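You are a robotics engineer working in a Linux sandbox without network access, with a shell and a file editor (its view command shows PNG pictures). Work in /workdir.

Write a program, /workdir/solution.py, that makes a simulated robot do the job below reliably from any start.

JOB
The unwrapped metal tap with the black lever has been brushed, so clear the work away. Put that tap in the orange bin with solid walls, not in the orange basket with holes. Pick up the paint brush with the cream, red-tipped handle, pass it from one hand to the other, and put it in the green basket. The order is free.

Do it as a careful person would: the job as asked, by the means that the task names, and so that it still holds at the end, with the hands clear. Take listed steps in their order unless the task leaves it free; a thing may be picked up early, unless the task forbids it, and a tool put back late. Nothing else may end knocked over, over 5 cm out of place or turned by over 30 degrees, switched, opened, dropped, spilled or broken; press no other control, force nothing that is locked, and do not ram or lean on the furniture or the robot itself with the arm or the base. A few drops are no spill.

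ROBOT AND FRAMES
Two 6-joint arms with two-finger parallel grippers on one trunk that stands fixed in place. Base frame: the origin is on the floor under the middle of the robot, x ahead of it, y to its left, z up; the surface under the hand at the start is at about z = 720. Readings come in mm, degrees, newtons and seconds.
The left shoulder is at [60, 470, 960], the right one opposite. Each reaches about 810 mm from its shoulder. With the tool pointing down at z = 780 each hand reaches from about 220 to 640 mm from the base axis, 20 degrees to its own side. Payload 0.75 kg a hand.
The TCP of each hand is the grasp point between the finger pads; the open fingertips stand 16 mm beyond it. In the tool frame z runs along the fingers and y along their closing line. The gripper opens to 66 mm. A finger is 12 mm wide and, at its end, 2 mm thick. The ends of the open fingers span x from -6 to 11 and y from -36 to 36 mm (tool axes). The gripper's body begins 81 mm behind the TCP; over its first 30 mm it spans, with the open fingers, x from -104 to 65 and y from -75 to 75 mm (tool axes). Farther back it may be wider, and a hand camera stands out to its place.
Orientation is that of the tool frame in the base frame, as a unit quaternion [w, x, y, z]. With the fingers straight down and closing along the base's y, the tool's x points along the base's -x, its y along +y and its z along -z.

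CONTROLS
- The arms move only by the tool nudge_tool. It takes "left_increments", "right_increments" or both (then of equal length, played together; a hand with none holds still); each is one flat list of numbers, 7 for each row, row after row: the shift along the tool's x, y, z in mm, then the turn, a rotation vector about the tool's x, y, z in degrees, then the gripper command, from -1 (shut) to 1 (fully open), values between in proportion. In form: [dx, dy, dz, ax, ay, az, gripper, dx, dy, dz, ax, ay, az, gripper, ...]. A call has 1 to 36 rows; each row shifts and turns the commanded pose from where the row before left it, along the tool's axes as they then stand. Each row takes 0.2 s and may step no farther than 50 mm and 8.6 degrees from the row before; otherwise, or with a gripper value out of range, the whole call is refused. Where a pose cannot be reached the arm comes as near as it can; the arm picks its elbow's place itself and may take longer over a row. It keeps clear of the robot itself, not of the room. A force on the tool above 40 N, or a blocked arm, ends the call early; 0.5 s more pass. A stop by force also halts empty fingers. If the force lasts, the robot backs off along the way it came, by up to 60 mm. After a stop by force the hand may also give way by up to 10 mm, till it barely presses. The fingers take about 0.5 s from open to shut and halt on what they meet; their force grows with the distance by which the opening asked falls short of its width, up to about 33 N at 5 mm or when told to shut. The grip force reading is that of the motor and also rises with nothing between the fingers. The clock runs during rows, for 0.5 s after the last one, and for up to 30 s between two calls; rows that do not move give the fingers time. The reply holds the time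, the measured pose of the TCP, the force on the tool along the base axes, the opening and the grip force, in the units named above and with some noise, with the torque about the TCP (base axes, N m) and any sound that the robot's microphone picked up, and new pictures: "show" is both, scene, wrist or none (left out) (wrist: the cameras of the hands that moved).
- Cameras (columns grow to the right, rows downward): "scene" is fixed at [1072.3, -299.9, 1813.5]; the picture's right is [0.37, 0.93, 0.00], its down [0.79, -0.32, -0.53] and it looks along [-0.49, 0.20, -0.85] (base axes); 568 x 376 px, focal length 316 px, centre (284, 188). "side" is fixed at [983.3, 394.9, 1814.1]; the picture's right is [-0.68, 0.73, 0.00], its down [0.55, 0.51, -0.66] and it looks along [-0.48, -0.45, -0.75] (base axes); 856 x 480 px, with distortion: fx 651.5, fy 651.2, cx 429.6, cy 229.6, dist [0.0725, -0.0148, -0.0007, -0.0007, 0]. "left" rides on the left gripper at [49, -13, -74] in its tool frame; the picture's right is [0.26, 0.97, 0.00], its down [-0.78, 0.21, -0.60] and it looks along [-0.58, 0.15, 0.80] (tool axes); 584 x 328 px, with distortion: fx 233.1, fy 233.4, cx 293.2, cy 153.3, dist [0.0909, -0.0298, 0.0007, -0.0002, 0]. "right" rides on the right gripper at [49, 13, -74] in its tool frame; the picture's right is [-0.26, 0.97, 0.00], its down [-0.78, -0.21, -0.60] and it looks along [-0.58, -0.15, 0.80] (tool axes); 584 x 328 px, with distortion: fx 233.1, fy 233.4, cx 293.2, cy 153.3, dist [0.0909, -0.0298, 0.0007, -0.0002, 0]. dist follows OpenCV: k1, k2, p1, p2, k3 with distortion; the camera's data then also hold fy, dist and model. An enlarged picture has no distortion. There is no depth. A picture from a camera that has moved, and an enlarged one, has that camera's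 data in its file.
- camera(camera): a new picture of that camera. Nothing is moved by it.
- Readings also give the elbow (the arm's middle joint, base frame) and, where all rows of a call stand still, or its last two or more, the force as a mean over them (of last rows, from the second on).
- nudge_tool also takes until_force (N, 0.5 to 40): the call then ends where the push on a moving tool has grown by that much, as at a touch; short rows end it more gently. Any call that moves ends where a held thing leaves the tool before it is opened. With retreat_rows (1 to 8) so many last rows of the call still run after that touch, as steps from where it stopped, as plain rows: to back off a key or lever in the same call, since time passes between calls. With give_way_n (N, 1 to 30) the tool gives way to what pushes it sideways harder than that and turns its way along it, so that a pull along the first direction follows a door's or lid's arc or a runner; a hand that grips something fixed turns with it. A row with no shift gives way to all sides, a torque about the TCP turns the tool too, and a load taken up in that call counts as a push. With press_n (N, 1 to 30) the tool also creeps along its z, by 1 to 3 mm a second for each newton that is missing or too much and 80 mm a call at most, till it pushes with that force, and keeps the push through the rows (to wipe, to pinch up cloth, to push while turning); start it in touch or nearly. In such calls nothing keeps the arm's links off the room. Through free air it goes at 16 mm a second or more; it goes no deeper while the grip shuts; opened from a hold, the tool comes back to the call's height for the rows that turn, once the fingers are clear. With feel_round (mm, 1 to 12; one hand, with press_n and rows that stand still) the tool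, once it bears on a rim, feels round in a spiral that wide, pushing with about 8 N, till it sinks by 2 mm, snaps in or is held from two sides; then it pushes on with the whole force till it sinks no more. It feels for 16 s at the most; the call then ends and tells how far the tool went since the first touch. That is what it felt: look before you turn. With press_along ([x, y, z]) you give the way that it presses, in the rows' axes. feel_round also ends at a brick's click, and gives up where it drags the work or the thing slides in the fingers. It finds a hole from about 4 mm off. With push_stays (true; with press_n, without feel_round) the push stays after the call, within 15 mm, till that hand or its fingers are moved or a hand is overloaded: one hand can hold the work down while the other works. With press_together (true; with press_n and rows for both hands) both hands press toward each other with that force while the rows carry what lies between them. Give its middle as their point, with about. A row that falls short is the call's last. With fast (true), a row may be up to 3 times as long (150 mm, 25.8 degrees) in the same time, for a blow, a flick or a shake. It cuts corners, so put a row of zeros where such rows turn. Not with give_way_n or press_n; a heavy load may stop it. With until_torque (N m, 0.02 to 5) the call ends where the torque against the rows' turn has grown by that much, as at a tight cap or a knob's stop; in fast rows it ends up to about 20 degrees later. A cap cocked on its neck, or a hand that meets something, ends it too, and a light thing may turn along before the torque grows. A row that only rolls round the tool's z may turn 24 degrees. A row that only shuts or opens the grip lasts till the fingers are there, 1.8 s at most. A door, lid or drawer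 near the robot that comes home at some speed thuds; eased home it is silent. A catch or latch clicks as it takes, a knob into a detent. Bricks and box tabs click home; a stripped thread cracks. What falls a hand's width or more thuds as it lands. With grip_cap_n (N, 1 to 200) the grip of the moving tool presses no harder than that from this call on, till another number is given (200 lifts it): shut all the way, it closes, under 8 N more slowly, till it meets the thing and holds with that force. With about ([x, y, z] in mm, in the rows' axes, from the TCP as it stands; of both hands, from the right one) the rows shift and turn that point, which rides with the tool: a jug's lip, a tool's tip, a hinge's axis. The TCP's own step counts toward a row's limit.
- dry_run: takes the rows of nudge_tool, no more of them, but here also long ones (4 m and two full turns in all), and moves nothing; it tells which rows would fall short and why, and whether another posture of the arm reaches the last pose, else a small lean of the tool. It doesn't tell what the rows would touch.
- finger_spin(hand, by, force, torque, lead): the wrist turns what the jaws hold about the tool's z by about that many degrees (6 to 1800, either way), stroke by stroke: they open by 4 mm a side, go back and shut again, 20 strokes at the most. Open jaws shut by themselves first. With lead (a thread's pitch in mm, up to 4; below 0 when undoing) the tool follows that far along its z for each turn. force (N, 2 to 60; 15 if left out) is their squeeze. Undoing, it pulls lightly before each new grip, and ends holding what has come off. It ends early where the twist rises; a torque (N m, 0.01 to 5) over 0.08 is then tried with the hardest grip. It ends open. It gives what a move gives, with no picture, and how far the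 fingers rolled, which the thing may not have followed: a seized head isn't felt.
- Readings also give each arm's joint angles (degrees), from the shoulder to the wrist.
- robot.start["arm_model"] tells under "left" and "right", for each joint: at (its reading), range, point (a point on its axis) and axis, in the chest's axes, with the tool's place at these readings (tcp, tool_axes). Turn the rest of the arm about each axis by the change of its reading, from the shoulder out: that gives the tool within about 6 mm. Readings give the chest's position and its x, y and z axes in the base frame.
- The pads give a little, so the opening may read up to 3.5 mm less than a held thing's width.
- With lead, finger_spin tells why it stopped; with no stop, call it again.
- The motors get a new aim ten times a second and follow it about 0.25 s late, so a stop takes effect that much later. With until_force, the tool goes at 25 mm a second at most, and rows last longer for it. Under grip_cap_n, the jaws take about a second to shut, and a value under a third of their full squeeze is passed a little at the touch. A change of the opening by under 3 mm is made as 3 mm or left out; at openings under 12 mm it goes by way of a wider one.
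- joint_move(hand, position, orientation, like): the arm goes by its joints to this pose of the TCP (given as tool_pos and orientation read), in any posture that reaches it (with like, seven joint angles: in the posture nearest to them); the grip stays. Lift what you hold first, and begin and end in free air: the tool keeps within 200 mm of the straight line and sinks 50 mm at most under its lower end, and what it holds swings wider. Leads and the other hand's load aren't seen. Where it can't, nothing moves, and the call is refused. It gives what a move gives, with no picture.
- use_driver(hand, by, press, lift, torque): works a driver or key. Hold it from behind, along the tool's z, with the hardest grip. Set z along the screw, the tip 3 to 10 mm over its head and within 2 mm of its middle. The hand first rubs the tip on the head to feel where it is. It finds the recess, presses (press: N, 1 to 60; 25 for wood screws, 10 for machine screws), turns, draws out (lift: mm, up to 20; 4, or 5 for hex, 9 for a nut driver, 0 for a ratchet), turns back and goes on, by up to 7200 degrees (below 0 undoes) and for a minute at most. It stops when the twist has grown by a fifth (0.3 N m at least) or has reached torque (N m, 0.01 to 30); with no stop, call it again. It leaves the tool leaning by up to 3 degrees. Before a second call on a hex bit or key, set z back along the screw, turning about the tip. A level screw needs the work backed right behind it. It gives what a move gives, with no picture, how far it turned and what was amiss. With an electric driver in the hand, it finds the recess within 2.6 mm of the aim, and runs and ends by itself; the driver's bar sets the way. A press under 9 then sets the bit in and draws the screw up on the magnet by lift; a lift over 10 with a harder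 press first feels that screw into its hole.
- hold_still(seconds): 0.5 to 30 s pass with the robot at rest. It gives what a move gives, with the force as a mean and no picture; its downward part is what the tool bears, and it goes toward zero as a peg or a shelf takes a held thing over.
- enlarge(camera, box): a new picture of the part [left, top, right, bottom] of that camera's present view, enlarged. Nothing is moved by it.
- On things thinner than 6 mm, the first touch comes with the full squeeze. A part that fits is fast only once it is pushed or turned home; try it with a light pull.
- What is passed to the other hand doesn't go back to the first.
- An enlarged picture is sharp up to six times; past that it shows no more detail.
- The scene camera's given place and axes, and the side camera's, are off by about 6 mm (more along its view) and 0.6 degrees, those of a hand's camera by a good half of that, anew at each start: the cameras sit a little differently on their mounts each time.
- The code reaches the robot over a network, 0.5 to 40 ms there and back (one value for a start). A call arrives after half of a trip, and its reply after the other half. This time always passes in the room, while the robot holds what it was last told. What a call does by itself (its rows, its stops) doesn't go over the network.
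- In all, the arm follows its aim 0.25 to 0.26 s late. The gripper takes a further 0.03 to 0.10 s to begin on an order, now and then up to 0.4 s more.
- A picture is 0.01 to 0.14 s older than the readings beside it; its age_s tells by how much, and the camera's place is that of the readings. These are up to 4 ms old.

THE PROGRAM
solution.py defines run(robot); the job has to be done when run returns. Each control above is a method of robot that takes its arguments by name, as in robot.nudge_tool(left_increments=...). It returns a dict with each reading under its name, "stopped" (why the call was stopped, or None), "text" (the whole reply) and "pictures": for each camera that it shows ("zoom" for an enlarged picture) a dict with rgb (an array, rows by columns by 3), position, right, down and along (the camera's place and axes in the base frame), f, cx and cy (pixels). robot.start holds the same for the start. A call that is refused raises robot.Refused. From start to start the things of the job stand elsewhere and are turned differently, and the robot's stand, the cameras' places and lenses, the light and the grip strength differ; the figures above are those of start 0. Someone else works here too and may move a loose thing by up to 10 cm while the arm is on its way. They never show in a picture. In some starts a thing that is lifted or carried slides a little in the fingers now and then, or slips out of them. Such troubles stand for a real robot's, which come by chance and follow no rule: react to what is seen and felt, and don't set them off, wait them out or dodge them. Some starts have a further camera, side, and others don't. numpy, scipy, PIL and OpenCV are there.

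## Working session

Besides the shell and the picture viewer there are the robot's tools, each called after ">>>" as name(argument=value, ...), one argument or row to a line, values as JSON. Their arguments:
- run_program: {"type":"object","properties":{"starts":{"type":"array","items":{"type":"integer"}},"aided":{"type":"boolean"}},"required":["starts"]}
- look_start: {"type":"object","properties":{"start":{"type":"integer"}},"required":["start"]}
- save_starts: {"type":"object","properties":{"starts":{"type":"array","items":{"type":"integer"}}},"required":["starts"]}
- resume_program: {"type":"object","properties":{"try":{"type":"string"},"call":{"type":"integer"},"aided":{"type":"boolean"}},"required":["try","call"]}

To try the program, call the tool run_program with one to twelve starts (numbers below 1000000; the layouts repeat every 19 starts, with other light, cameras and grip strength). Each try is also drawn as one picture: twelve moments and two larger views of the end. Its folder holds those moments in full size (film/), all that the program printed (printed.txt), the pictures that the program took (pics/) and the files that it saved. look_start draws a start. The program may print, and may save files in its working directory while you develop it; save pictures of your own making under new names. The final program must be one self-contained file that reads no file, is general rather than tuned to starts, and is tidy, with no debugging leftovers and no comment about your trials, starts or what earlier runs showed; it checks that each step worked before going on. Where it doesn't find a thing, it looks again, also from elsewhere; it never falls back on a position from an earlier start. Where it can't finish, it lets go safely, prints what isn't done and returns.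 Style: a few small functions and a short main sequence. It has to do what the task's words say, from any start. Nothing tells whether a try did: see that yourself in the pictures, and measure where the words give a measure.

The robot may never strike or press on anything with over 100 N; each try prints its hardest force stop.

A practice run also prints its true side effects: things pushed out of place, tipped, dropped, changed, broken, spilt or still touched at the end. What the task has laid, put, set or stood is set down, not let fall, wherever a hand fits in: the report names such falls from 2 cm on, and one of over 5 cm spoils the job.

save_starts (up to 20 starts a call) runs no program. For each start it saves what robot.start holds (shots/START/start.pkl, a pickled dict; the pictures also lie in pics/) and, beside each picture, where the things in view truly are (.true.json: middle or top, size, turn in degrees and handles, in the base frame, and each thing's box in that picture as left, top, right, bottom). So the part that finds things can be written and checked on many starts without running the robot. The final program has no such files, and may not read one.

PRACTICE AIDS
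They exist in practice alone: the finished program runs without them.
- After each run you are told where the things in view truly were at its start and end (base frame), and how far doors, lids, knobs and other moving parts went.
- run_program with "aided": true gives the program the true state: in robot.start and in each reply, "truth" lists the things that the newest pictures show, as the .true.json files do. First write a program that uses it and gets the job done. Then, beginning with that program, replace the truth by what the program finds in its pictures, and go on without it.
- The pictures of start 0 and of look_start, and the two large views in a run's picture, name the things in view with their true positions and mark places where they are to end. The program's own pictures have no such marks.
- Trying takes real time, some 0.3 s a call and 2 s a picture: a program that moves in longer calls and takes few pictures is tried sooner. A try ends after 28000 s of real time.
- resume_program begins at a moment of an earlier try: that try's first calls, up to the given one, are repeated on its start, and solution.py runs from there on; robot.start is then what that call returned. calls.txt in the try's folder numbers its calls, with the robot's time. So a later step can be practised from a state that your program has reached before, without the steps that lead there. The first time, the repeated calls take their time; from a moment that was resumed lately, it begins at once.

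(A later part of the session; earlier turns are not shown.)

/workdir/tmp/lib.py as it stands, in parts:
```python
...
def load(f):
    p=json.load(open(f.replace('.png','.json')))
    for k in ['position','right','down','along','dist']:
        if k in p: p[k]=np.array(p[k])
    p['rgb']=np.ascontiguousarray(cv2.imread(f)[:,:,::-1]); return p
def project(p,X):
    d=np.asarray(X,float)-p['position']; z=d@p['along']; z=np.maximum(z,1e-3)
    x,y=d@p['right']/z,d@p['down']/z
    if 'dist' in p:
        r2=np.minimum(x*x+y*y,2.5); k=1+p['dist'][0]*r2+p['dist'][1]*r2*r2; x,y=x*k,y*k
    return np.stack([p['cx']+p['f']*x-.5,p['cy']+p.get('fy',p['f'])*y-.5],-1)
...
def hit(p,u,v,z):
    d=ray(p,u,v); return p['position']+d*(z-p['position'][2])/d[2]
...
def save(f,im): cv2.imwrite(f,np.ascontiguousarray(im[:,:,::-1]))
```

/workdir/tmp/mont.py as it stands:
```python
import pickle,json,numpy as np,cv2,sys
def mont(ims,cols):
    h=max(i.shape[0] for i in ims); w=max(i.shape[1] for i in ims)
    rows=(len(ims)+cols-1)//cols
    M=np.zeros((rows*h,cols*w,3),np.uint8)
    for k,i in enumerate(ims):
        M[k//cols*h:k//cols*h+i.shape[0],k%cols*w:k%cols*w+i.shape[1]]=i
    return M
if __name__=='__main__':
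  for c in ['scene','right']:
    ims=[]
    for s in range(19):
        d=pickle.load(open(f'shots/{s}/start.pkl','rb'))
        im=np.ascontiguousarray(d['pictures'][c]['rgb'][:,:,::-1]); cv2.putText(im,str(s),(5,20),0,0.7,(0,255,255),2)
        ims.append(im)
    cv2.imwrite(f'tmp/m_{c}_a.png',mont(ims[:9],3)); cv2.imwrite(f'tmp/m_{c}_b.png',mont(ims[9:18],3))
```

>>> run_program(
  starts=[1,2,3,4,5,6,7,8],
  aided=true,
)

```text
start 1: the program ran to its end; ended at 13 s after 19 calls; force stops 0; side effects: none; picture: runs/004_start1/film.png
truly, at the start (base frame, mm): black-lever tap middle [433.0, -318.0, 733.0], turned -179.0 degrees; parts bin middle [773.0, -334.0, 887.0], turned -93.0 degrees; paint brush middle [423.0, -153.0, 726.0], turned 169.0 degrees; plastic basket middle [365.0, 330.0, 769.0], turned 2.0 degrees
truly, at the end (base frame, mm): black-lever tap middle [433.0, -318.0, 733.0], turned -179.0 degrees; parts bin middle [773.0, -334.0, 887.0], turned -93.0 degrees; paint brush middle [423.0, -153.0, 726.0], turned 169.0 degrees; plastic basket middle [365.0, 330.0, 769.0], turned 2.0 degrees; sleeved lime-handled tap middle [709.0, -201.0, 888.0], turned 177.0 degrees; butt hinge middle [697.0, -315.0, 845.0], turned -94.0 degrees; small bag of hinges middle [696.0, -325.0, 837.0]; hinge leaf middle [681.0, -314.0, 831.0], turned to -0.0 degrees (shut 0.0, open 175.0); butt hinge middle [700.0, -315.0, 838.0], turned -93.0 degrees; butt hinge middle [705.0, -315.0, 831.0], turned -93.0 degrees; tap flange middle [695.0, -366.0, 826.0], turned -90.0 degrees; butt hinge middle [706.0, -315.0, 824.0], turned -91.0 degrees; sleeved black-lever tap middle [790.0, -181.0, 936.0], turned 15.0 degrees; sleeved brass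 tap middle [706.0, -131.0, 897.0], turned 84.0 degrees; sleeved round-knob tap middle [733.0, -113.0, 935.0], turned -19.0 degrees; long-lever tap middle [790.0, -351.0, 834.0], turned -3.0 degrees
truly, parts that move: black-lever tap handle turns from 0 (shut) to 90 (open) degrees: 0 at the start, 0 to 0 on the way, 0 at the end; ball valve handle turns from 0 (shut) to 90 (open) degrees: 0 at the start, 0 to 0 on the way, 0 at the end; hinge leaf turns from 0 (shut) to 175 (open) degrees: -0 at the start, -0 to -0 on the way, -0 at the end
jm left t 1.4 p [ 324.9  331.7 1061.3] rot [0. 0. 0.] F [0.2 0.4 5.4] gap 65.9 0.1 q [ 27.5 -11.4   0.  102.3   0.1  89.2  27.5] None 
jm right t 2.7 p [ 398.6 -279.1 1020.2] rot [-0.2  0.2  0.1] F [1.7 1.8 6.8] gap 65.9 0.0 q [29.4  6.2  0.  89.9  0.  84.2 29.3] None 
jm right t 3.9 p [ 432.3 -316.7  879.8] rot [-0.1  0.3  0.9] F [2.8 2.3 4.3] gap 65.9 0.2 q [ 22.4  16.9   0.  103.2   0.   60.3  21.4] None 
jm right t 5.0 p [ 432.6 -317.5  790. ] rot [-0.1  0.3  0.9] F [3.8 2.8 5.4] gap 65.9 0.1 q [ 22.2  27.1   0.  107.4   0.1  45.8  21.2] None 
jm right t 7.3 p [ 420.4 -157.   873.4] rot [ -0.8   0.6 -10.8] F [-13.3 -11.3  -1.6] gap 65.9 0.1 q [41.  30.5  0.  82.1  0.  68.4 51.7] None 
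jm right t 8.3 p [ 423.2 -155.5  788.2] rot [ -0.2   0.2 -11.1] F [4.  2.4 5.3] gap 65.9 0.0 q [40.9 38.7  0.  85.6  0.  56.1 52. ] None 
jm right t 10.7 p [ 451.2 -333.1 1030.2] rot [-0.9  2.6 -0.1] F [-0.8  1.5 -8.9] gap 65.9 0.2 q [19.3 12.8  0.  79.1  0.  90.9 19.3] None 
jm right t 12.7 p [ 618.9 -333.  1090.7] rot [ -0.2 -18.6   0.1] F [-14.   -2.8  -3.6] gap 65.9 0.0 q [ 15.6  44.3   0.   16.4  -5.2 101.4  13.5] None

start 2: the program ran to its end; ended at 13 s after 19 calls; force stops 0; side effects: none; picture: runs/004_start2/film.png
truly, at the start (base frame, mm): black-lever tap middle [369.0, -329.0, 733.0], turned 128.0 degrees; parts bin middle [773.0, -335.0, 887.0], turned -93.0 degrees; paint brush middle [418.0, -178.0, 726.0], turned -171.0 degrees; plastic basket middle [376.0, 228.0, 769.0], turned -170.0 degrees; black-lever tap handle middle [324.0, -342.0, 729.0], turned to 0.0 degrees (shut 0.0, open 90.0); ball valve middle [388.0, -460.0, 738.0], turned -90.0 degrees; ball valve handle middle [418.0, -460.0, 730.0], turned to 0.0 degrees (shut 0.0, open 90.0)
truly, at the end (base frame, mm): black-lever tap middle [369.0, -329.0, 733.0], turned 128.0 degrees; parts bin middle [773.0, -335.0, 887.0], turned -93.0 degrees; paint brush middle [418.0, -178.0, 726.0], turned -171.0 degrees; plastic basket middle [376.0, 228.0, 769.0], turned -170.0 degrees; sleeved lime-handled tap middle [709.0, -201.0, 888.0], turned 177.0 degrees; butt hinge middle [697.0, -315.0, 845.0], turned -94.0 degrees; small bag of hinges middle [696.0, -325.0, 837.0]; hinge leaf middle [681.0, -314.0, 831.0], turned to -0.0 degrees (shut 0.0, open 175.0); hinge leaf middle [682.0, -314.0, 828.0], turned to 0.0 degrees (shut 0.0, open 175.0); butt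 hinge middle [705.0, -315.0, 831.0], turned -93.0 degrees; tap flange middle [695.0, -366.0, 826.0], turned -90.0 degrees; sleeved black-lever tap middle [790.0, -182.0, 936.0], turned 15.0 degrees; sleeved brass tap middle [706.0, -131.0, 897.0], turned 84.0 degrees; sleeved round-knob tap middle [733.0, -114.0, 935.0], turned -19.0 degrees; long-lever tap middle [790.0, -351.0, 834.0], turned -3.0 degrees; soap dish middle [674.0, -131.0, 863.0], turned -88.0 degrees
truly, parts that move: black-lever tap handle turns from 0 (shut) to 90 (open) degrees: 0 at the start, 0 to 0 on the way, 0 at the end; ball valve handle turns from 0 (shut) to 90 (open) degrees: 0 at the start, 0 to 0 on the way, 0 at the end; hinge leaf turns from 0 (shut) to 175 (open) degrees: -0 at the start, -0 to -0 on the way, -0 at the end; hinge leaf turns from 0 (shut) to 175 (open) degrees: -0 at the start, -0 to -0 on the way, -0 at the end; hinge leaf turns from 0 (shut) to 175 (open) degrees: 0 at the start, 0 to 0 on the way, 0 at the end
jm left t 1.6 p [ 337.   229.4 1060.3] rot [ 0.2 -0.1  0. ] F [ 2.7 -1.3  7. ] gap 66.0 0.1 q [41.1  1.5  0.  88.2 -0.2 90.5 41.1] None 
jm right t 2.7 p [ 399.9 -281.3 1020.7] rot [0.  0.1 0.2] F [1.4 0.3 6.3] gap 66.0 0.0 q [29.   6.   0.  90.   0.1 84.  28.8] None 
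jm right t 4.1 p [ 369.1 -329.   879.7] rot [ -0.1   0.2 -51.4] F [1.7 1.2 5. ] gap 66.0 0.1 q [ 24.5   6.7   0.  118.1   0.1  55.3  75.8] None 
jm right t 5.1 p [ 369.  -328.5  791.2] rot [ -0.1   0.1 -51.6] F [2.5 0.7 7.3] gap 66.0 0.1 q [ 24.5  18.7   0.  122.6   0.3  38.8  75.8] None 
jm right t 7.5 p [ 415.3 -182.   874.7] rot [-0.5  0.7  8.6] F [-12.6 -11.    1. ] gap 66.0 0.0 q [39.  26.7  0.  88.2  0.1 65.9 30.3] None 
jm right t 8.5 p [ 417.9 -179.1  789.6] rot [-0.2  0.5  8.9] F [3.2 2.6 5.5] gap 66.0 0.1 q [39.1 35.6  0.  91.3  0.1 53.7 30.1] None 
jm right t 10.8 p [ 451.  -333.7 1029.3] rot [-0.9  2.5  0. ] F [ 1.2  0.4 -7.3] gap 66.0 0.0 q [19.2 12.6  0.  79.4  0.  90.7 19.2] None 
jm right t 12.8 p [ 620.  -333.6 1089.8] rot [ -0.2 -18.6   0. ] F [-13.3  -3.2  -3.8] gap 66.0 0.0 q [ 15.5  44.6   0.   16.   -5.2 101.4  13.6] None

start 3: the program ran to its end; ended at 13 s after 19 calls; force stops 0; side effects: none; picture: runs/004_start3/film.png
truly, at the start (base frame, mm): black-lever tap middle [467.0, -320.0, 733.0], turned -153.0 degrees; parts bin middle [773.0, -385.0, 887.0], turned -93.0 degrees; paint brush middle [358.0, -146.0, 726.0], turned 44.0 degrees; plastic basket middle [354.0, 178.0, 769.0], turned 3.0 degrees
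truly, at the end (base frame, mm): black-lever tap middle [467.0, -320.0, 733.0], turned -153.0 degrees; parts bin middle [773.0, -385.0, 887.0], turned -93.0 degrees; paint brush middle [358.0, -146.0, 726.0], turned 44.0 degrees; plastic basket middle [354.0, 178.0, 769.0], turned 3.0 degrees; sleeved lime-handled tap middle [709.0, -251.0, 888.0], turned 177.0 degrees; sleeved black-lever tap middle [790.0, -232.0, 936.0], turned 15.0 degrees; sleeved round-knob tap middle [733.0, -164.0, 935.0], turned -19.0 degrees; sleeved brass tap middle [706.0, -181.0, 897.0], turned 84.0 degrees; butt hinge middle [697.0, -365.0, 845.0], turned -94.0 degrees; small bag of hinges middle [696.0, -375.0, 837.0]; hinge leaf middle [681.0, -364.0, 831.0], turned to -0.0 degrees (shut 0.0, open 175.0); butt hinge middle [700.0, -365.0, 838.0], turned -93.0 degrees; butt hinge middle [705.0, -365.0, 831.0], turned -93.0 degrees; sleeved yellow-handled tap middle [777.0, -180.0, 915.0], turned 64.0 degrees; soap dish middle [674.0, -181.0, 863.0], turned -88.0 degrees; butt hinge middle [706.0, -365.0, 824.0], turned -91.0 degrees
truly, parts that move: black-lever tap handle turns from 0 (shut) to 90 (open) degrees: 0 at the start, 0 to 0 on the way, 0 at the end; hinge leaf turns from 0 (shut) to 175 (open) degrees: -0 at the start, -0 to -0 on the way, -0 at the end; ball valve handle turns from 0 (shut) to 90 (open) degrees: 0 at the start, 0 to 0 on the way, 0 at the end
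jm left t 1.7 p [ 315.1  179.1 1060. ] rot [ 0.2 -0.1  0.1] F [ 2.3 -2.2  8.5] gap 66.0 0.2 q [48.8  5.4  0.  83.4 -0.2 91.4 48.9] None 
jm right t 2.9 p [ 398.6 -279.2 1019.8] rot [-0.1  0.2  0. ] F [0.1 0.7 6.7] gap 66.0 0.1 q [29.4  6.2  0.  90.   0.  84.1 29.4] None 
jm right t 4.1 p [ 465.6 -319.7  878.9] rot [-0.1  0.2 26.8] F [2.4 0.7 5.7] gap 66.0 0.0 q [20.3 21.8  0.  95.5  0.  63.  -6.5] None 
jm right t 5.1 p [ 465.9 -320.2  789.4] rot [ 0.   0.2 26.8] F [2.5 0.7 4.6] gap 66.0 0.1 q [20.2 31.3  0.  99.6  0.1 49.4 -6.7] None 
jm right t 7.4 p [ 356.  -150.2  871.5] rot [-0.6  1.1 44. ] F [-8.7 -8.1 -2.3] gap 66.0 0.0 q [47.2 23.6  0.  94.2  0.  63.5  3.1] None 
jm right t 8.4 p [ 357.4 -146.9  788.8] rot [-0.2  0.4 44.2] F [2.  1.8 4.8] gap 66.0 0.1 q [47.4 32.4  0.  97.7 -0.1 50.5  3.2] None 
jm right t 10.8 p [ 451.  -333.7 1030.6] rot [-0.9  2.3  0.5] F [ 0.4  0.1 -8. ] gap 66.0 0.0 q [19.3 12.5  0.  79.4 -0.1 90.6 18.8] None 
jm right t 12.8 p [ 619.9 -332.8 1091.7] rot [  0.  -18.9   0.2] F [-8.3 -2.1 -2.1] gap 66.0 0.0 q [ 15.4  45.4   0.   13.9  -4.9 102.3  13.3] None

start 4: the program ran to its end; ended at 14 s after 19 calls; force stops 0; side effects: none; picture: runs/004_start4/film.png
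truly, at the start (base frame, mm): black-lever tap middle [458.0, -342.0, 733.0], turned -140.0 degrees; parts bin middle [773.0, -385.0, 887.0], turned -93.0 degrees; paint brush middle [427.0, -79.0, 726.0], turned 151.0 degrees; plastic basket middle [381.0, 336.0, 769.0], turned 176.0 degrees
truly, at the end (base frame, mm): black-lever tap middle [458.0, -342.0, 733.0], turned -140.0 degrees; parts bin middle [773.0, -385.0, 887.0], turned -93.0 degrees; paint brush middle [427.0, -79.0, 726.0], turned 151.0 degrees; plastic basket middle [381.0, 336.0, 769.0], turned 176.0 degrees; sleeved lime-handled tap middle [709.0, -251.0, 888.0], turned 177.0 degrees; sleeved black-lever tap middle [790.0, -232.0, 936.0], turned 15.0 degrees; sleeved round-knob tap middle [733.0, -164.0, 935.0], turned -19.0 degrees; butt hinge middle [697.0, -365.0, 845.0], turned -94.0 degrees; sleeved brass tap middle [706.0, -181.0, 897.0], turned 84.0 degrees; hinge leaf middle [681.0, -364.0, 831.0], turned to -0.0 degrees (shut 0.0, open 175.0); small bag of hinges middle [696.0, -375.0, 837.0]; butt hinge middle [700.0, -365.0, 838.0], turned -93.0 degrees; butt hinge middle [705.0, -365.0, 831.0], turned -93.0 degrees; soap dish middle [674.0, -181.0, 863.0], turned -88.0 degrees; sleeved yellow-handled tap middle [777.0, -180.0, 915.0], turned 64.0 degrees; butt hinge middle [706.0, -365.0, 824.0], turned -91.0 degrees
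truly, parts that move: black-lever tap handle turns from 0 (shut) to 90 (open) degrees: 0 at the start, 0 to 0 on the way, 0 at the end; hinge leaf turns from 0 (shut) to 175 (open) degrees: -0 at the start, -0 to -0 on the way, -0 at the end; ball valve handle turns from 0 (shut) to 90 (open) degrees: 0 at the start, 0 to 0 on the way, 0 at the end; valve box lid turns from 0 (shut) to 170 (open) degrees: -0 at the start, -0 to -0 on the way, -0 at the end
jm left t 1.3 p [ 341.6  338.  1061.2] rot [ 0.  -0.1  0. ] F [ 1.9 -0.1  7.5] gap 66.0 0.1 q [ 25.1  -9.2   0.  100.1   0.   89.1  25.1] None 
jm right t 2.6 p [ 399.4 -278.8 1021.1] rot [-0.1  0.1  0. ] F [2.3 1.7 7.2] gap 66.0 0.1 q [29.4  6.2  0.  89.7  0.  84.2 29.4] None 
jm right t 4.0 p [ 457.7 -340.6  880.3] rot [-0.1  0.4 39.8] F [3.7 1.3 6.2] gap 66.0 0.1 q [ 18.1  19.4   0.   99.1  -0.2  61.8 -21.6] None 
jm right t 5.0 p [ 457.5 -341.4  790.4] rot [ 0.   0.2 40.2] F [3.9 1.  6.1] gap 66.0 0.1 q [ 18.   29.    0.  103.6  -0.2  47.6 -22.1] None 
jm right t 8.2 p [425.8 -83.2 872.6] rot [ -0.7   0.5 -28.8] F [-18.2 -18.1  -2.2] gap 66.0 0.1 q [46.6 41.7  0.  62.1  0.1 77.  75.3] None 
jm right t 9.1 p [427.4 -80.7 788.5] rot [ -0.2   0.2 -28.8] F [4.3 4.8 4.8] gap 66.0 0.0 q [46.6 48.5  0.  66.3  0.1 65.5 75.3] None 
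jm right t 11.7 p [ 453.8 -332.4 1033.9] rot [-0.8  1.9 -0.1] F [19.8  7.5  5.3] gap 66.0 0.0 q [19.3 12.8  0.  78.4 -0.1 90.9 19.3] None 
jm right t 13.7 p [ 618.5 -333.4 1091.4] rot [  0.  -18.6  -0.1] F [-12.7  -2.4  -2.3] gap 66.0 0.0 q [ 15.4  44.8   0.   15.2  -5.  102.   13.7] None

start 5: the program ran to its end; ended at 15 s after 19 calls; force stops 0; side effects: none; picture: runs/004_start5/film.png
truly, at the start (base frame, mm): black-lever tap middle [372.0, -316.0, 733.0], turned 16.0 degrees; parts bin middle [773.0, -335.0, 887.0], turned -93.0 degrees; paint brush middle [419.0, -28.0, 726.0], turned 60.0 degrees; plastic basket middle [391.0, 373.0, 769.0], turned -166.0 degrees; black-lever tap handle middle [377.0, -270.0, 729.0], turned to 0.0 degrees (shut 0.0, open 90.0)
truly, at the end (base frame, mm): black-lever tap middle [372.0, -316.0, 733.0], turned 16.0 degrees; parts bin middle [773.0, -335.0, 887.0], turned -93.0 degrees; paint brush middle [419.0, -28.0, 726.0], turned 60.0 degrees; plastic basket middle [391.0, 373.0, 769.0], turned -166.0 degrees; sleeved lime-handled tap middle [709.0, -201.0, 888.0], turned 177.0 degrees; butt hinge middle [697.0, -315.0, 845.0], turned -94.0 degrees; small bag of hinges middle [696.0, -325.0, 837.0]; hinge leaf middle [681.0, -314.0, 831.0], turned to -0.0 degrees (shut 0.0, open 175.0); butt hinge middle [700.0, -315.0, 838.0], turned -93.0 degrees; butt hinge middle [705.0, -315.0, 831.0], turned -93.0 degrees; sleeved black-lever tap middle [790.0, -182.0, 936.0], turned 15.0 degrees; tap flange middle [695.0, -366.0, 826.0], turned -90.0 degrees; butt hinge middle [706.0, -315.0, 824.0], turned -91.0 degrees; sleeved brass tap middle [706.0, -131.0, 897.0], turned 84.0 degrees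; sleeved round-knob tap middle [733.0, -114.0, 935.0], turned -19.0 degrees; long-lever tap middle [790.0, -351.0, 834.0], turned -3.0 degrees
truly, parts that move: black-lever tap handle turns from 0 (shut) to 90 (open) degrees: 0 at the start, 0 to 0 on the way, 0 at the end; hinge leaf turns from 0 (shut) to 175 (open) degrees: -0 at the start, -0 to -0 on the way, -0 at the end; ball valve handle turns from 0 (shut) to 90 (open) degrees: 0 at the start, 0 to 0 on the way, 0 at the end; valve box lid turns from 0 (shut) to 170 (open) degrees: -0 at the start, -0 to -0 on the way, -0 at the end
jm left t 2.2 p [ 353.2  371.3 1052.1] rot [0.7 1.7 0. ] F [15.  -6.6  6.7] gap 66.0 0.2 q [ 18.7  -8.2   0.  100.8  -0.1  89.3  18.6] None 
jm right t 3.4 p [ 399.  -278.9 1020.3] rot [-0.1  0.2 -0.1] F [0.5 1.4 6.6] gap 66.0 0.0 q [29.4  6.2  0.  89.9  0.  84.2 29.5] None 
jm right t 4.7 p [ 371.6 -315.2  880.3] rot [-0.1  0.5 15.9] F [1.5 0.8 6.1] gap 66.0 0.1 q [ 26.4   8.1   0.  116.    0.   56.4  10.5] None 
jm right t 5.8 p [ 371.2 -315.7  791.1] rot [ 0.   0.2 16. ] F [2.4 1.8 6.5] gap 66.0 0.1 q [ 26.3  19.8   0.  120.7   0.   39.8  10.3] None 
jm right t 9.2 p [417.9 -31.  872.2] rot [-0.4  0.7 59.6] F [-17.5 -21.7  -2.2] gap 66.0 0.1 q [50.8 51.1  0.  44.6 -0.1 85.1 -8.8] None 
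jm right t 10.2 p [418.3 -30.  786.7] rot [-0.4  0.6 59.7] F [3.7 2.8 5.1] gap 66.0 0.0 q [50.9 56.5  0.  50.7 -0.1 73.4 -8.8] None 
jm right t 12.9 p [ 454.3 -332.2 1033.9] rot [-0.7  1.8  0.7] F [16.4  6.4  2.9] gap 66.0 0.0 q [19.3 12.8  0.  78.3 -0.1 90.9 18.6] None 
jm right t 14.9 p [ 620.2 -333.4 1091.4] rot [  0.  -18.9   0.2] F [-6.9 -1.6 -1.5] gap 66.0 0.0 q [ 15.4  45.8   0.   13.4  -5.1 102.6  13.3] None

start 6: the program ran to its end; ended at 13 s after 19 calls; force stops 0; side effects: none; picture: runs/004_start6/film.png
truly, at the start (base frame, mm): black-lever tap middle [459.0, -223.0, 733.0], turned -41.0 degrees; parts bin middle [773.0, -334.0, 887.0], turned -93.0 degrees; paint brush middle [375.0, -78.0, 726.0], turned 30.0 degrees; plastic basket middle [400.0, 252.0, 769.0], turned -2.0 degrees
truly, at the end (base frame, mm): black-lever tap middle [459.0, -223.0, 733.0], turned -41.0 degrees; parts bin middle [773.0, -334.0, 887.0], turned -93.0 degrees; paint brush middle [375.0, -78.0, 726.0], turned 30.0 degrees; plastic basket middle [400.0, 252.0, 769.0], turned -2.0 degrees; sleeved lime-handled tap middle [709.0, -201.0, 888.0], turned 177.0 degrees; butt hinge middle [697.0, -315.0, 845.0], turned -94.0 degrees; small bag of hinges middle [696.0, -325.0, 837.0]; hinge leaf middle [681.0, -314.0, 831.0], turned to -0.0 degrees (shut 0.0, open 175.0); butt hinge middle [700.0, -315.0, 838.0], turned -93.0 degrees; butt hinge middle [705.0, -315.0, 831.0], turned -93.0 degrees; tap flange middle [695.0, -366.0, 826.0], turned -90.0 degrees; sleeved black-lever tap middle [790.0, -181.0, 936.0], turned 15.0 degrees; sleeved brass tap middle [706.0, -131.0, 897.0], turned 84.0 degrees; sleeved round-knob tap middle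 [733.0, -113.0, 935.0], turned -19.0 degrees; long-lever tap middle [790.0, -351.0, 834.0], turned -3.0 degrees; soap dish middle [674.0, -131.0, 863.0], turned -88.0 degrees
truly, parts that move: black-lever tap handle turns from 0 (shut) to 90 (open) degrees: 0 at the start, 0 to 0 on the way, 0 at the end; hinge leaf turns from 0 (shut) to 175 (open) degrees: -0 at the start, -0 to -0 on the way, -0 at the end; ball valve handle turns from 0 (shut) to 90 (open) degrees: 0 at the start, 0 to 0 on the way, 0 at the end
jm left t 1.7 p [ 362.3  249.  1047.7] rot [1.3 1.7 0. ] F [ 15.2 -11.5   6.4] gap 66.0 0.0 q [36.2  4.4  0.  87.   0.  90.8 36.1] None 
jm right t 2.9 p [ 398.6 -278.1 1020.1] rot [-0.2  0.5  0. ] F [0.2 1.4 5.6] gap 66.0 0.1 q [29.5  6.4  0.  89.6  0.1 84.5 29.5] None 
jm right t 4.2 p [ 454.9 -227.5  875.2] rot [ -0.9   0.8 -41. ] F [-14.2  -9.7   2. ] gap 66.0 0.0 q [31.5 28.   0.  86.   0.1 67.1 72.4] None 
jm right t 5.2 p [ 458.9 -224.9  789.5] rot [ -0.2   0.4 -41.1] F [3.3 1.6 4.5] gap 66.0 0.0 q [31.5 36.6  0.  89.3  0.1 54.4 72.5] None 
jm right t 7.7 p [374.1 -82.6 874.2] rot [-0.5  0.7 29.5] F [-10.3 -12.2   0.7] gap 66.0 0.0 q [51.  34.5  0.  75.   0.  71.5 21.3] None 
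jm right t 8.6 p [375.6 -80.3 788.7] rot [-0.2  0.2 29.8] F [3.2 1.  4.8] gap 66.0 0.1 q [51.  42.1  0.  78.9  0.  59.4 21.2] None 
jm right t 11.1 p [ 453.5 -331.9 1033.5] rot [-0.7  1.8  0.2] F [15.1  6.6  1.5] gap 66.0 0.0 q [19.4 12.7  0.  78.5  0.  90.8 19.1] None 
jm right t 13.1 p [ 619.1 -333.  1092. ] rot [  0.  -18.8   0.1] F [-13.   -2.9  -3.2] gap 66.0 0.0 q [ 15.5  44.5   0.   15.7  -4.9 101.6  13.5] None

start 7: the program ran to its end; ended at 14 s after 19 calls; force stops 0; side effects: none; picture: runs/004_start7/film.png
truly, at the start (base frame, mm): black-lever tap middle [305.0, -299.0, 734.0], turned 90.0 degrees; parts bin middle [773.0, -334.0, 887.0], turned -93.0 degrees; paint brush middle [427.0, -209.0, 726.0], turned 73.0 degrees; plastic basket middle [390.0, 291.0, 769.0], turned -163.0 degrees; black-lever tap handle middle [262.0, -282.0, 729.0], turned to -0.0 degrees (shut 0.0, open 90.0)
truly, at the end (base frame, mm): black-lever tap middle [305.0, -299.0, 734.0], turned 90.0 degrees; parts bin middle [773.0, -334.0, 887.0], turned -93.0 degrees; paint brush middle [427.0, -209.0, 726.0], turned 73.0 degrees; plastic basket middle [390.0, 291.0, 769.0], turned -163.0 degrees; sleeved lime-handled tap middle [709.0, -201.0, 888.0], turned 177.0 degrees; butt hinge middle [697.0, -315.0, 845.0], turned -94.0 degrees; small bag of hinges middle [696.0, -325.0, 837.0]; hinge leaf middle [681.0, -314.0, 831.0], turned to -0.0 degrees (shut 0.0, open 175.0); butt hinge middle [700.0, -315.0, 838.0], turned -93.0 degrees; butt hinge middle [705.0, -315.0, 831.0], turned -93.0 degrees; sleeved black-lever tap middle [790.0, -181.0, 936.0], turned 15.0 degrees; tap flange middle [695.0, -366.0, 826.0], turned -90.0 degrees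; butt hinge middle [706.0, -315.0, 824.0], turned -91.0 degrees; sleeved round-knob tap middle [733.0, -113.0, 935.0], turned -19.0 degrees; sleeved brass tap middle [706.0, -131.0, 897.0], turned 84.0 degrees; long-lever tap middle [790.0, -351.0, 834.0], turned -3.0 degrees
truly, parts that move: black-lever tap handle turns from 0 (shut) to 90 (open) degrees: -0 at the start, -0 to -0 on the way, -0 at the end; hinge leaf turns from 0 (shut) to 175 (open) degrees: -0 at the start, -0 to -0 on the way, -0 at the end; ball valve handle turns from 0 (shut) to 90 (open) degrees: 0 at the start, 0 to 0 on the way, 0 at the end
jm left t 1.4 p [ 351.4  291.2 1052.3] rot [0.7 1.6 0.1] F [10.1 -5.7  5.9] gap 66.1 0.0 q [31.4 -2.1  0.  94.1  0.3 89.8 31.4] None 
jm right t 2.6 p [ 399.  -278.7 1020.9] rot [ 0.   0.  -0.1] F [2.1 1.2 6. ] gap 66.1 0.0 q [29.4  6.   0.  90.   0.  84.  29.4] None 
jm right t 4.5 p [ 304.  -300.6  871.4] rot [ 0.5  2.2 89.5] F [12.5  7.8 -2.7] gap 66.1 0.0 q [ 34.7   1.9   0.  126.6   0.   53.6 -54.8] None 
jm right t 5.6 p [ 306.3 -298.6  791.6] rot [-0.1 -0.1 89.9] F [4.3 2.  6.7] gap 66.1 0.1 q [ 34.8  13.6   0.  131.6  -0.1  34.8 -55. ] None 
jm right t 8.1 p [ 423.7 -212.5  874.8] rot [ 0.1  0.7 73.2] F [-13.9 -10.8  -1.2] gap 66.1 0.1 q [ 35.3  24.7   0.   91.7   0.   64.4 -37.9] None 
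jm right t 9.1 p [ 427.1 -209.6  790. ] rot [ 0.1  0.2 73.2] F [4.3 2.2 5.7] gap 66.1 0.0 q [ 35.3  33.7   0.   94.8   0.1  51.7 -37.9] None 
jm right t 11.7 p [ 450.4 -333.  1028.7] rot [-1.   2.6  0.5] F [-0.6  1.  -8.3] gap 66.1 0.1 q [19.4 12.6  0.  79.5 -0.1 90.7 18.9] None 
jm right t 13.8 p [ 619.8 -333.  1092.1] rot [ -0.1 -18.9   0. ] F [-9.7 -2.6 -2.8] gap 66.1 0.0 q [ 15.5  45.3   0.   14.2  -5.2 102.2  13.6] None

start 8: the program ran to its end; ended at 13 s after 19 calls; force stops 0; side effects: none; picture: runs/004_start8/film.png
truly, at the start (base frame, mm): black-lever tap middle [346.0, -337.0, 733.0], turned -146.0 degrees; parts bin middle [773.0, -335.0, 887.0], turned -93.0 degrees; paint brush middle [391.0, -138.0, 726.0], turned 34.0 degrees; plastic basket middle [386.0, 247.0, 769.0], turned -20.0 degrees; black-lever tap handle middle [356.0, -382.0, 729.0], turned to 0.0 degrees (shut 0.0, open 90.0)
truly, at the end (base frame, mm): black-lever tap middle [346.0, -337.0, 733.0], turned -146.0 degrees; parts bin middle [773.0, -335.0, 887.0], turned -93.0 degrees; paint brush middle [391.0, -138.0, 726.0], turned 34.0 degrees; plastic basket middle [386.0, 247.0, 769.0], turned -20.0 degrees; sleeved lime-handled tap middle [709.0, -201.0, 888.0], turned 177.0 degrees; butt hinge middle [697.0, -315.0, 845.0], turned -94.0 degrees; small bag of hinges middle [696.0, -325.0, 837.0]; hinge leaf middle [681.0, -314.0, 831.0], turned to -0.0 degrees (shut 0.0, open 175.0); butt hinge middle [700.0, -315.0, 838.0], turned -93.0 degrees; sleeved black-lever tap middle [790.0, -182.0, 936.0], turned 15.0 degrees; butt hinge middle [705.0, -315.0, 831.0], turned -93.0 degrees; tap flange middle [695.0, -366.0, 826.0], turned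 -90.0 degrees; butt hinge middle [706.0, -315.0, 824.0], turned -91.0 degrees; sleeved round-knob tap middle [733.0, -114.0, 935.0], turned -19.0 degrees; sleeved brass tap middle [706.0, -131.0, 897.0], turned 84.0 degrees; long-lever tap middle [790.0, -351.0, 834.0], turned -3.0 degrees
truly, parts that move: black-lever tap handle turns from 0 (shut) to 90 (open) degrees: 0 at the start, 0 to 0 on the way, 0 at the end; hinge leaf turns from 0 (shut) to 175 (open) degrees: -0 at the start, -0 to -0 on the way, -0 at the end; ball valve handle turns from 0 (shut) to 90 (open) degrees: 0 at the start, 0 to 0 on the way, 0 at the end
jm left t 1.6 p [ 346.3  248.3 1060.1] rot [0.1 0.2 0. ] F [ 0.6 -0.7  6.3] gap 66.0 0.0 q [37.7  0.7  0.  89.2  0.1 90.4 37.7] None 
jm right t 2.7 p [ 398.5 -279.  1020.7] rot [-0.2  0.  -0.1] F [1.3 1.8 6.8] gap 66.0 0.0 q [29.5  6.1  0.  90.  -0.1 84.1 29.5] None 
jm right t 4.1 p [ 343.8 -337.4  871.4] rot [-0.3  2.  33.8] F [13.8  7.6 -2.9] gap 66.0 0.2 q [ 25.    4.5   0.  123.2   0.   54.4  -8.8] None 
jm right t 5.2 p [ 346.5 -336.7  790.9] rot [ 0.   0.2 33.8] F [3.1 2.4 6.8] gap 66.0 0.1 q [ 25.   15.8   0.  127.9   0.   36.6  -8.9] None 
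jm right t 7.8 p [ 388.3 -142.4  874.6] rot [-0.5  0.7 34. ] F [-13.  -13.8  -0.3] gap 66.0 0.1 q [44.9 27.9  0.  86.2  0.  66.7 10.9] None 
jm right t 8.8 p [ 391.3 -139.3  789.6] rot [-0.2  0.5 33.9] F [4.  2.8 4.1] gap 66.0 0.1 q [45.  36.6  0.  89.3  0.  54.6 11. ] None 
jm right t 11.2 p [ 450.7 -332.8 1029.4] rot [-0.9  2.4  0.6] F [-1.9 -0.2 -8.9] gap 66.0 0.1 q [19.4 12.6  0.  79.4 -0.1 90.6 18.7] None 
jm right t 13.2 p [ 620.8 -334.9 1091.9] rot [ -0.1 -19.1  -0.2] F [-8.6 -2.6 -2.5] gap 66.0 0.0 q [ 15.3  45.4   0.   14.   -5.2 102.1  13.5] None
```

```bash
cd /workdir/tmp; python3 -c "
from lib import *
for s in range(20):
    line=f'{s:2d}'
    for c in ['scene','right','left']:
        p=load(f'../shots/{s}/pics/000_{c}.png'); T=json.load(open(f'../shots/{s}/pics/000_{c}.true.json'))['things']
        H,W=p['rgb'].shape[:2]
        for t in T:
            if t['name'] in('black-lever tap',) and 'box' in t:
                b=t['box']
                if b[0]<=0 or b[1]<=0 or b[2]>=W or b[3]>=H: continue
                X=hit(p,(b[0]+b[2])/2-.5,(b[1]+b[3])/2-.5,t['centre'][2])
                line+=f'  {c} {(X-t[\"centre\"])[:2]}'
    print(line)
ims=[]
for s in range(1,9):
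    D=pickle.load(open(f'../runs/004_start{s}/data.pkl','rb'))
    for k in ['survey','tap880','tap790','brush790']:
        ims.append(cv2.resize(D[k]['rgb'],None,fx=.75,fy=.75,interpolation=cv2.INTER_AREA))
save('a.png',mont(ims,4))
"
```

```text
 0  scene [-9.  -4.2]  right [-11.5   3.7]  left [  2.2 -21.7]
 1  scene [  6.9 -13.6]  right [ 30.9 -12. ]
 2  scene [1.4 4.6]  right [11.7 15.2]
 3  scene [-15.  -12.1]  right [-31.8   5.1]
 4  scene [17.  -5.5]  right [ 9.1 -6.9]
 5  scene [  4.3 -15.8]  right [-12.3  -2.7]
 6  scene [-3.4  4.7]  right [-19.7  13.9]  left [ 21.4 -25.7]
 7  scene [-9.5 -6.3]  right [-22.9   9.2]
 8  scene [-2.4  5.5]
 9  scene [-15.5  22.9]  right [  1.6 -17.6]
10  scene [ 21.9 -13.3]  right [-8.8 22.7]
11  scene [-19.9   3.3]  right [-5.1 -2.2]
12  scene [  5.6 -12.2]  right [-25.9 -12.5]
13  scene [-6.3 -7.8]  right [ 32.8 -36.7]
14  scene [-21.4   3.8]  right [ 7.8 -9.3]  left [ -6.4 -20.2]
15  scene [18.1 -9.8]
16  scene [7.2 8.1]  right [-11.7  12.2]
17  scene [-3.6 -1.3]  right [-22.1   2. ]
18  scene [-21.   -0.8]  right [-5.6 -3.4]
19  scene [  4.8 -10. ]  right [-17.7   6.9]
```

View /workdir/tmp/a.png

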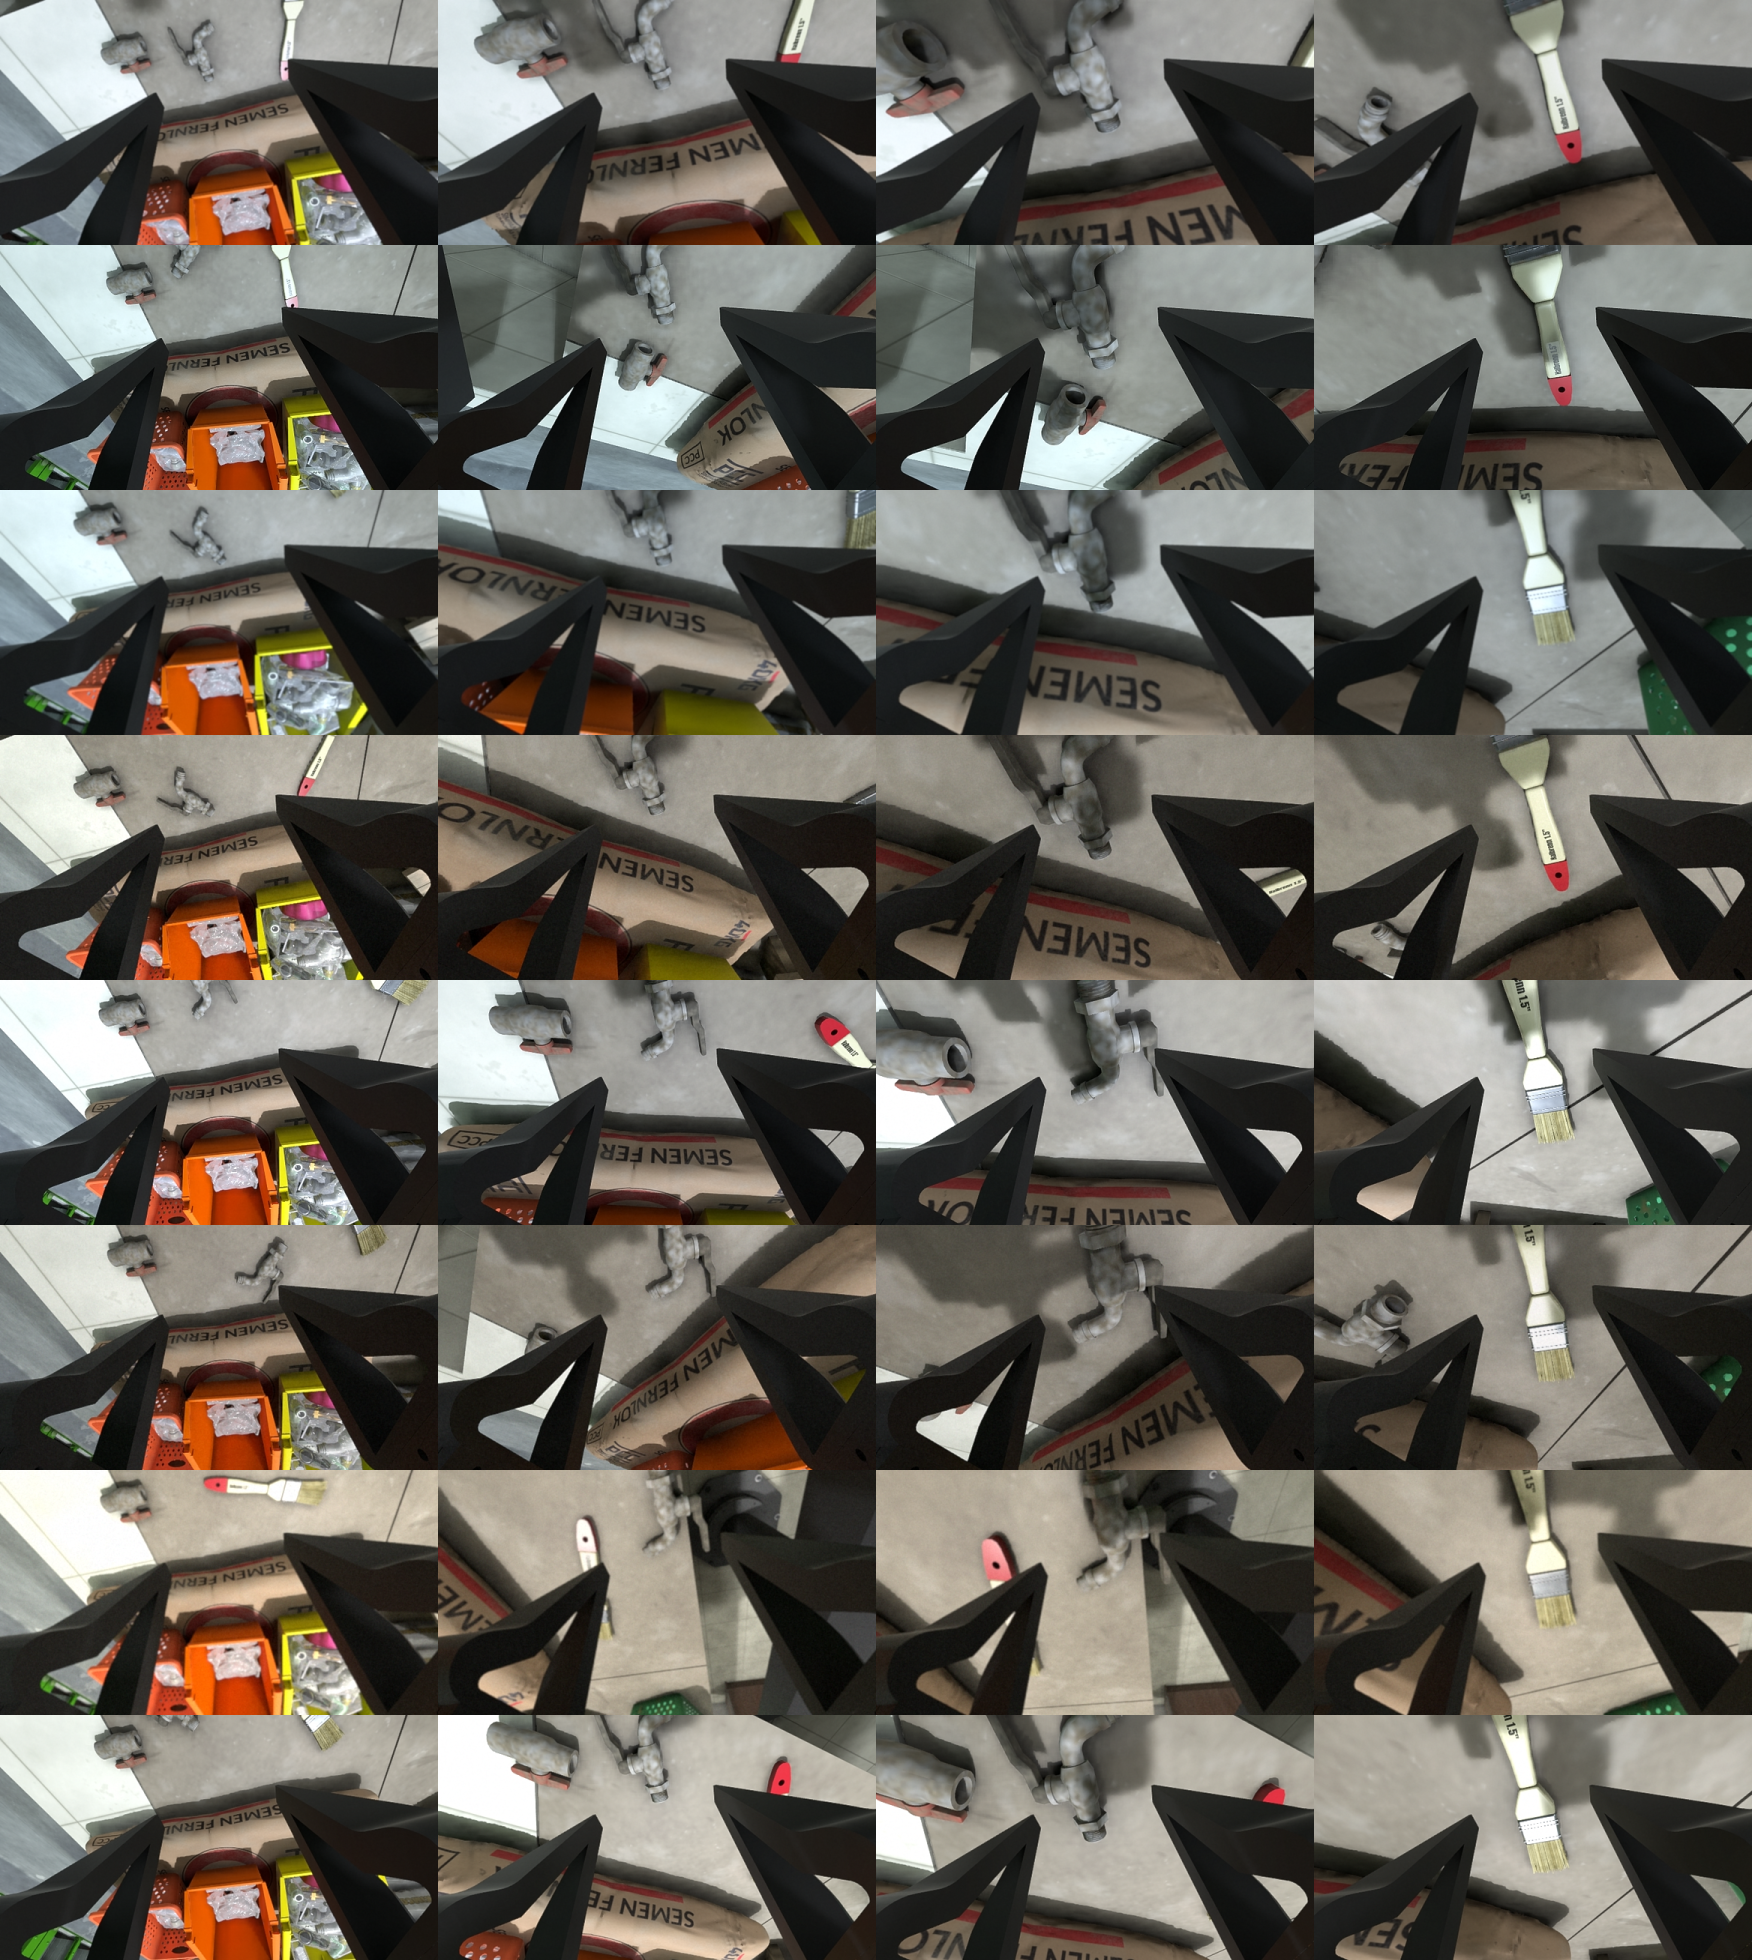

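```bash
cd /workdir/tmp; cat >> lib.py <<'E'
def oplan(p,c,yaw,a0,a1,b0,b1,mm):
    A,B=np.meshgrid(np.arange(a0,a1,mm),np.arange(b1,b0,-mm))
    y=np.radians(yaw); X=np.array(c)+A[...,None]*[np.cos(y),np.sin(y),0]+B[...,None]*[-np.sin(y),np.cos(y),0]
    uv=project(p,X).astype(np.float32)
    im=cv2.remap(p['rgb'],uv[...,0],uv[...,1],cv2.INTER_CUBIC)
    for a in range(int(np.ceil(a0/10)*10),a1,10):
        u=int((a-a0)/mm); im[::6 if a else 2,u]=(0,255,255); cv2.putText(im,str(a),(u-8,10),0,0.35,(255,255,0))
    for b in range(int(np.ceil(b0/10)*10)+10,b1,10):
        v=int((b1-b)/mm); im[v,::6 if b else 2]=(0,255,255); cv2.putText(im,str(b),(0,v+3),0,0.35,(255,255,0))
    return im
E
python3 -c "
from lib import *
d='../runs/002_start0/pics/'
ims=[oplan(load(d+'009_zoom.png'),[446-15,-266-8,734],125,-70,80,-60,70,.2),oplan(load(d+'001_zoom.png'),[446-15,-266-14,734],125,-70,80,-60,70,.2)]
b=oplan(load(d+'002_zoom.png'),[377-15,-82-5,731],-171,-125,125,-30,30,1/6)
save('a.png',np.vstack([np.hstack(ims),b[:,:1500]]))
"
```

```text
(no output)
```

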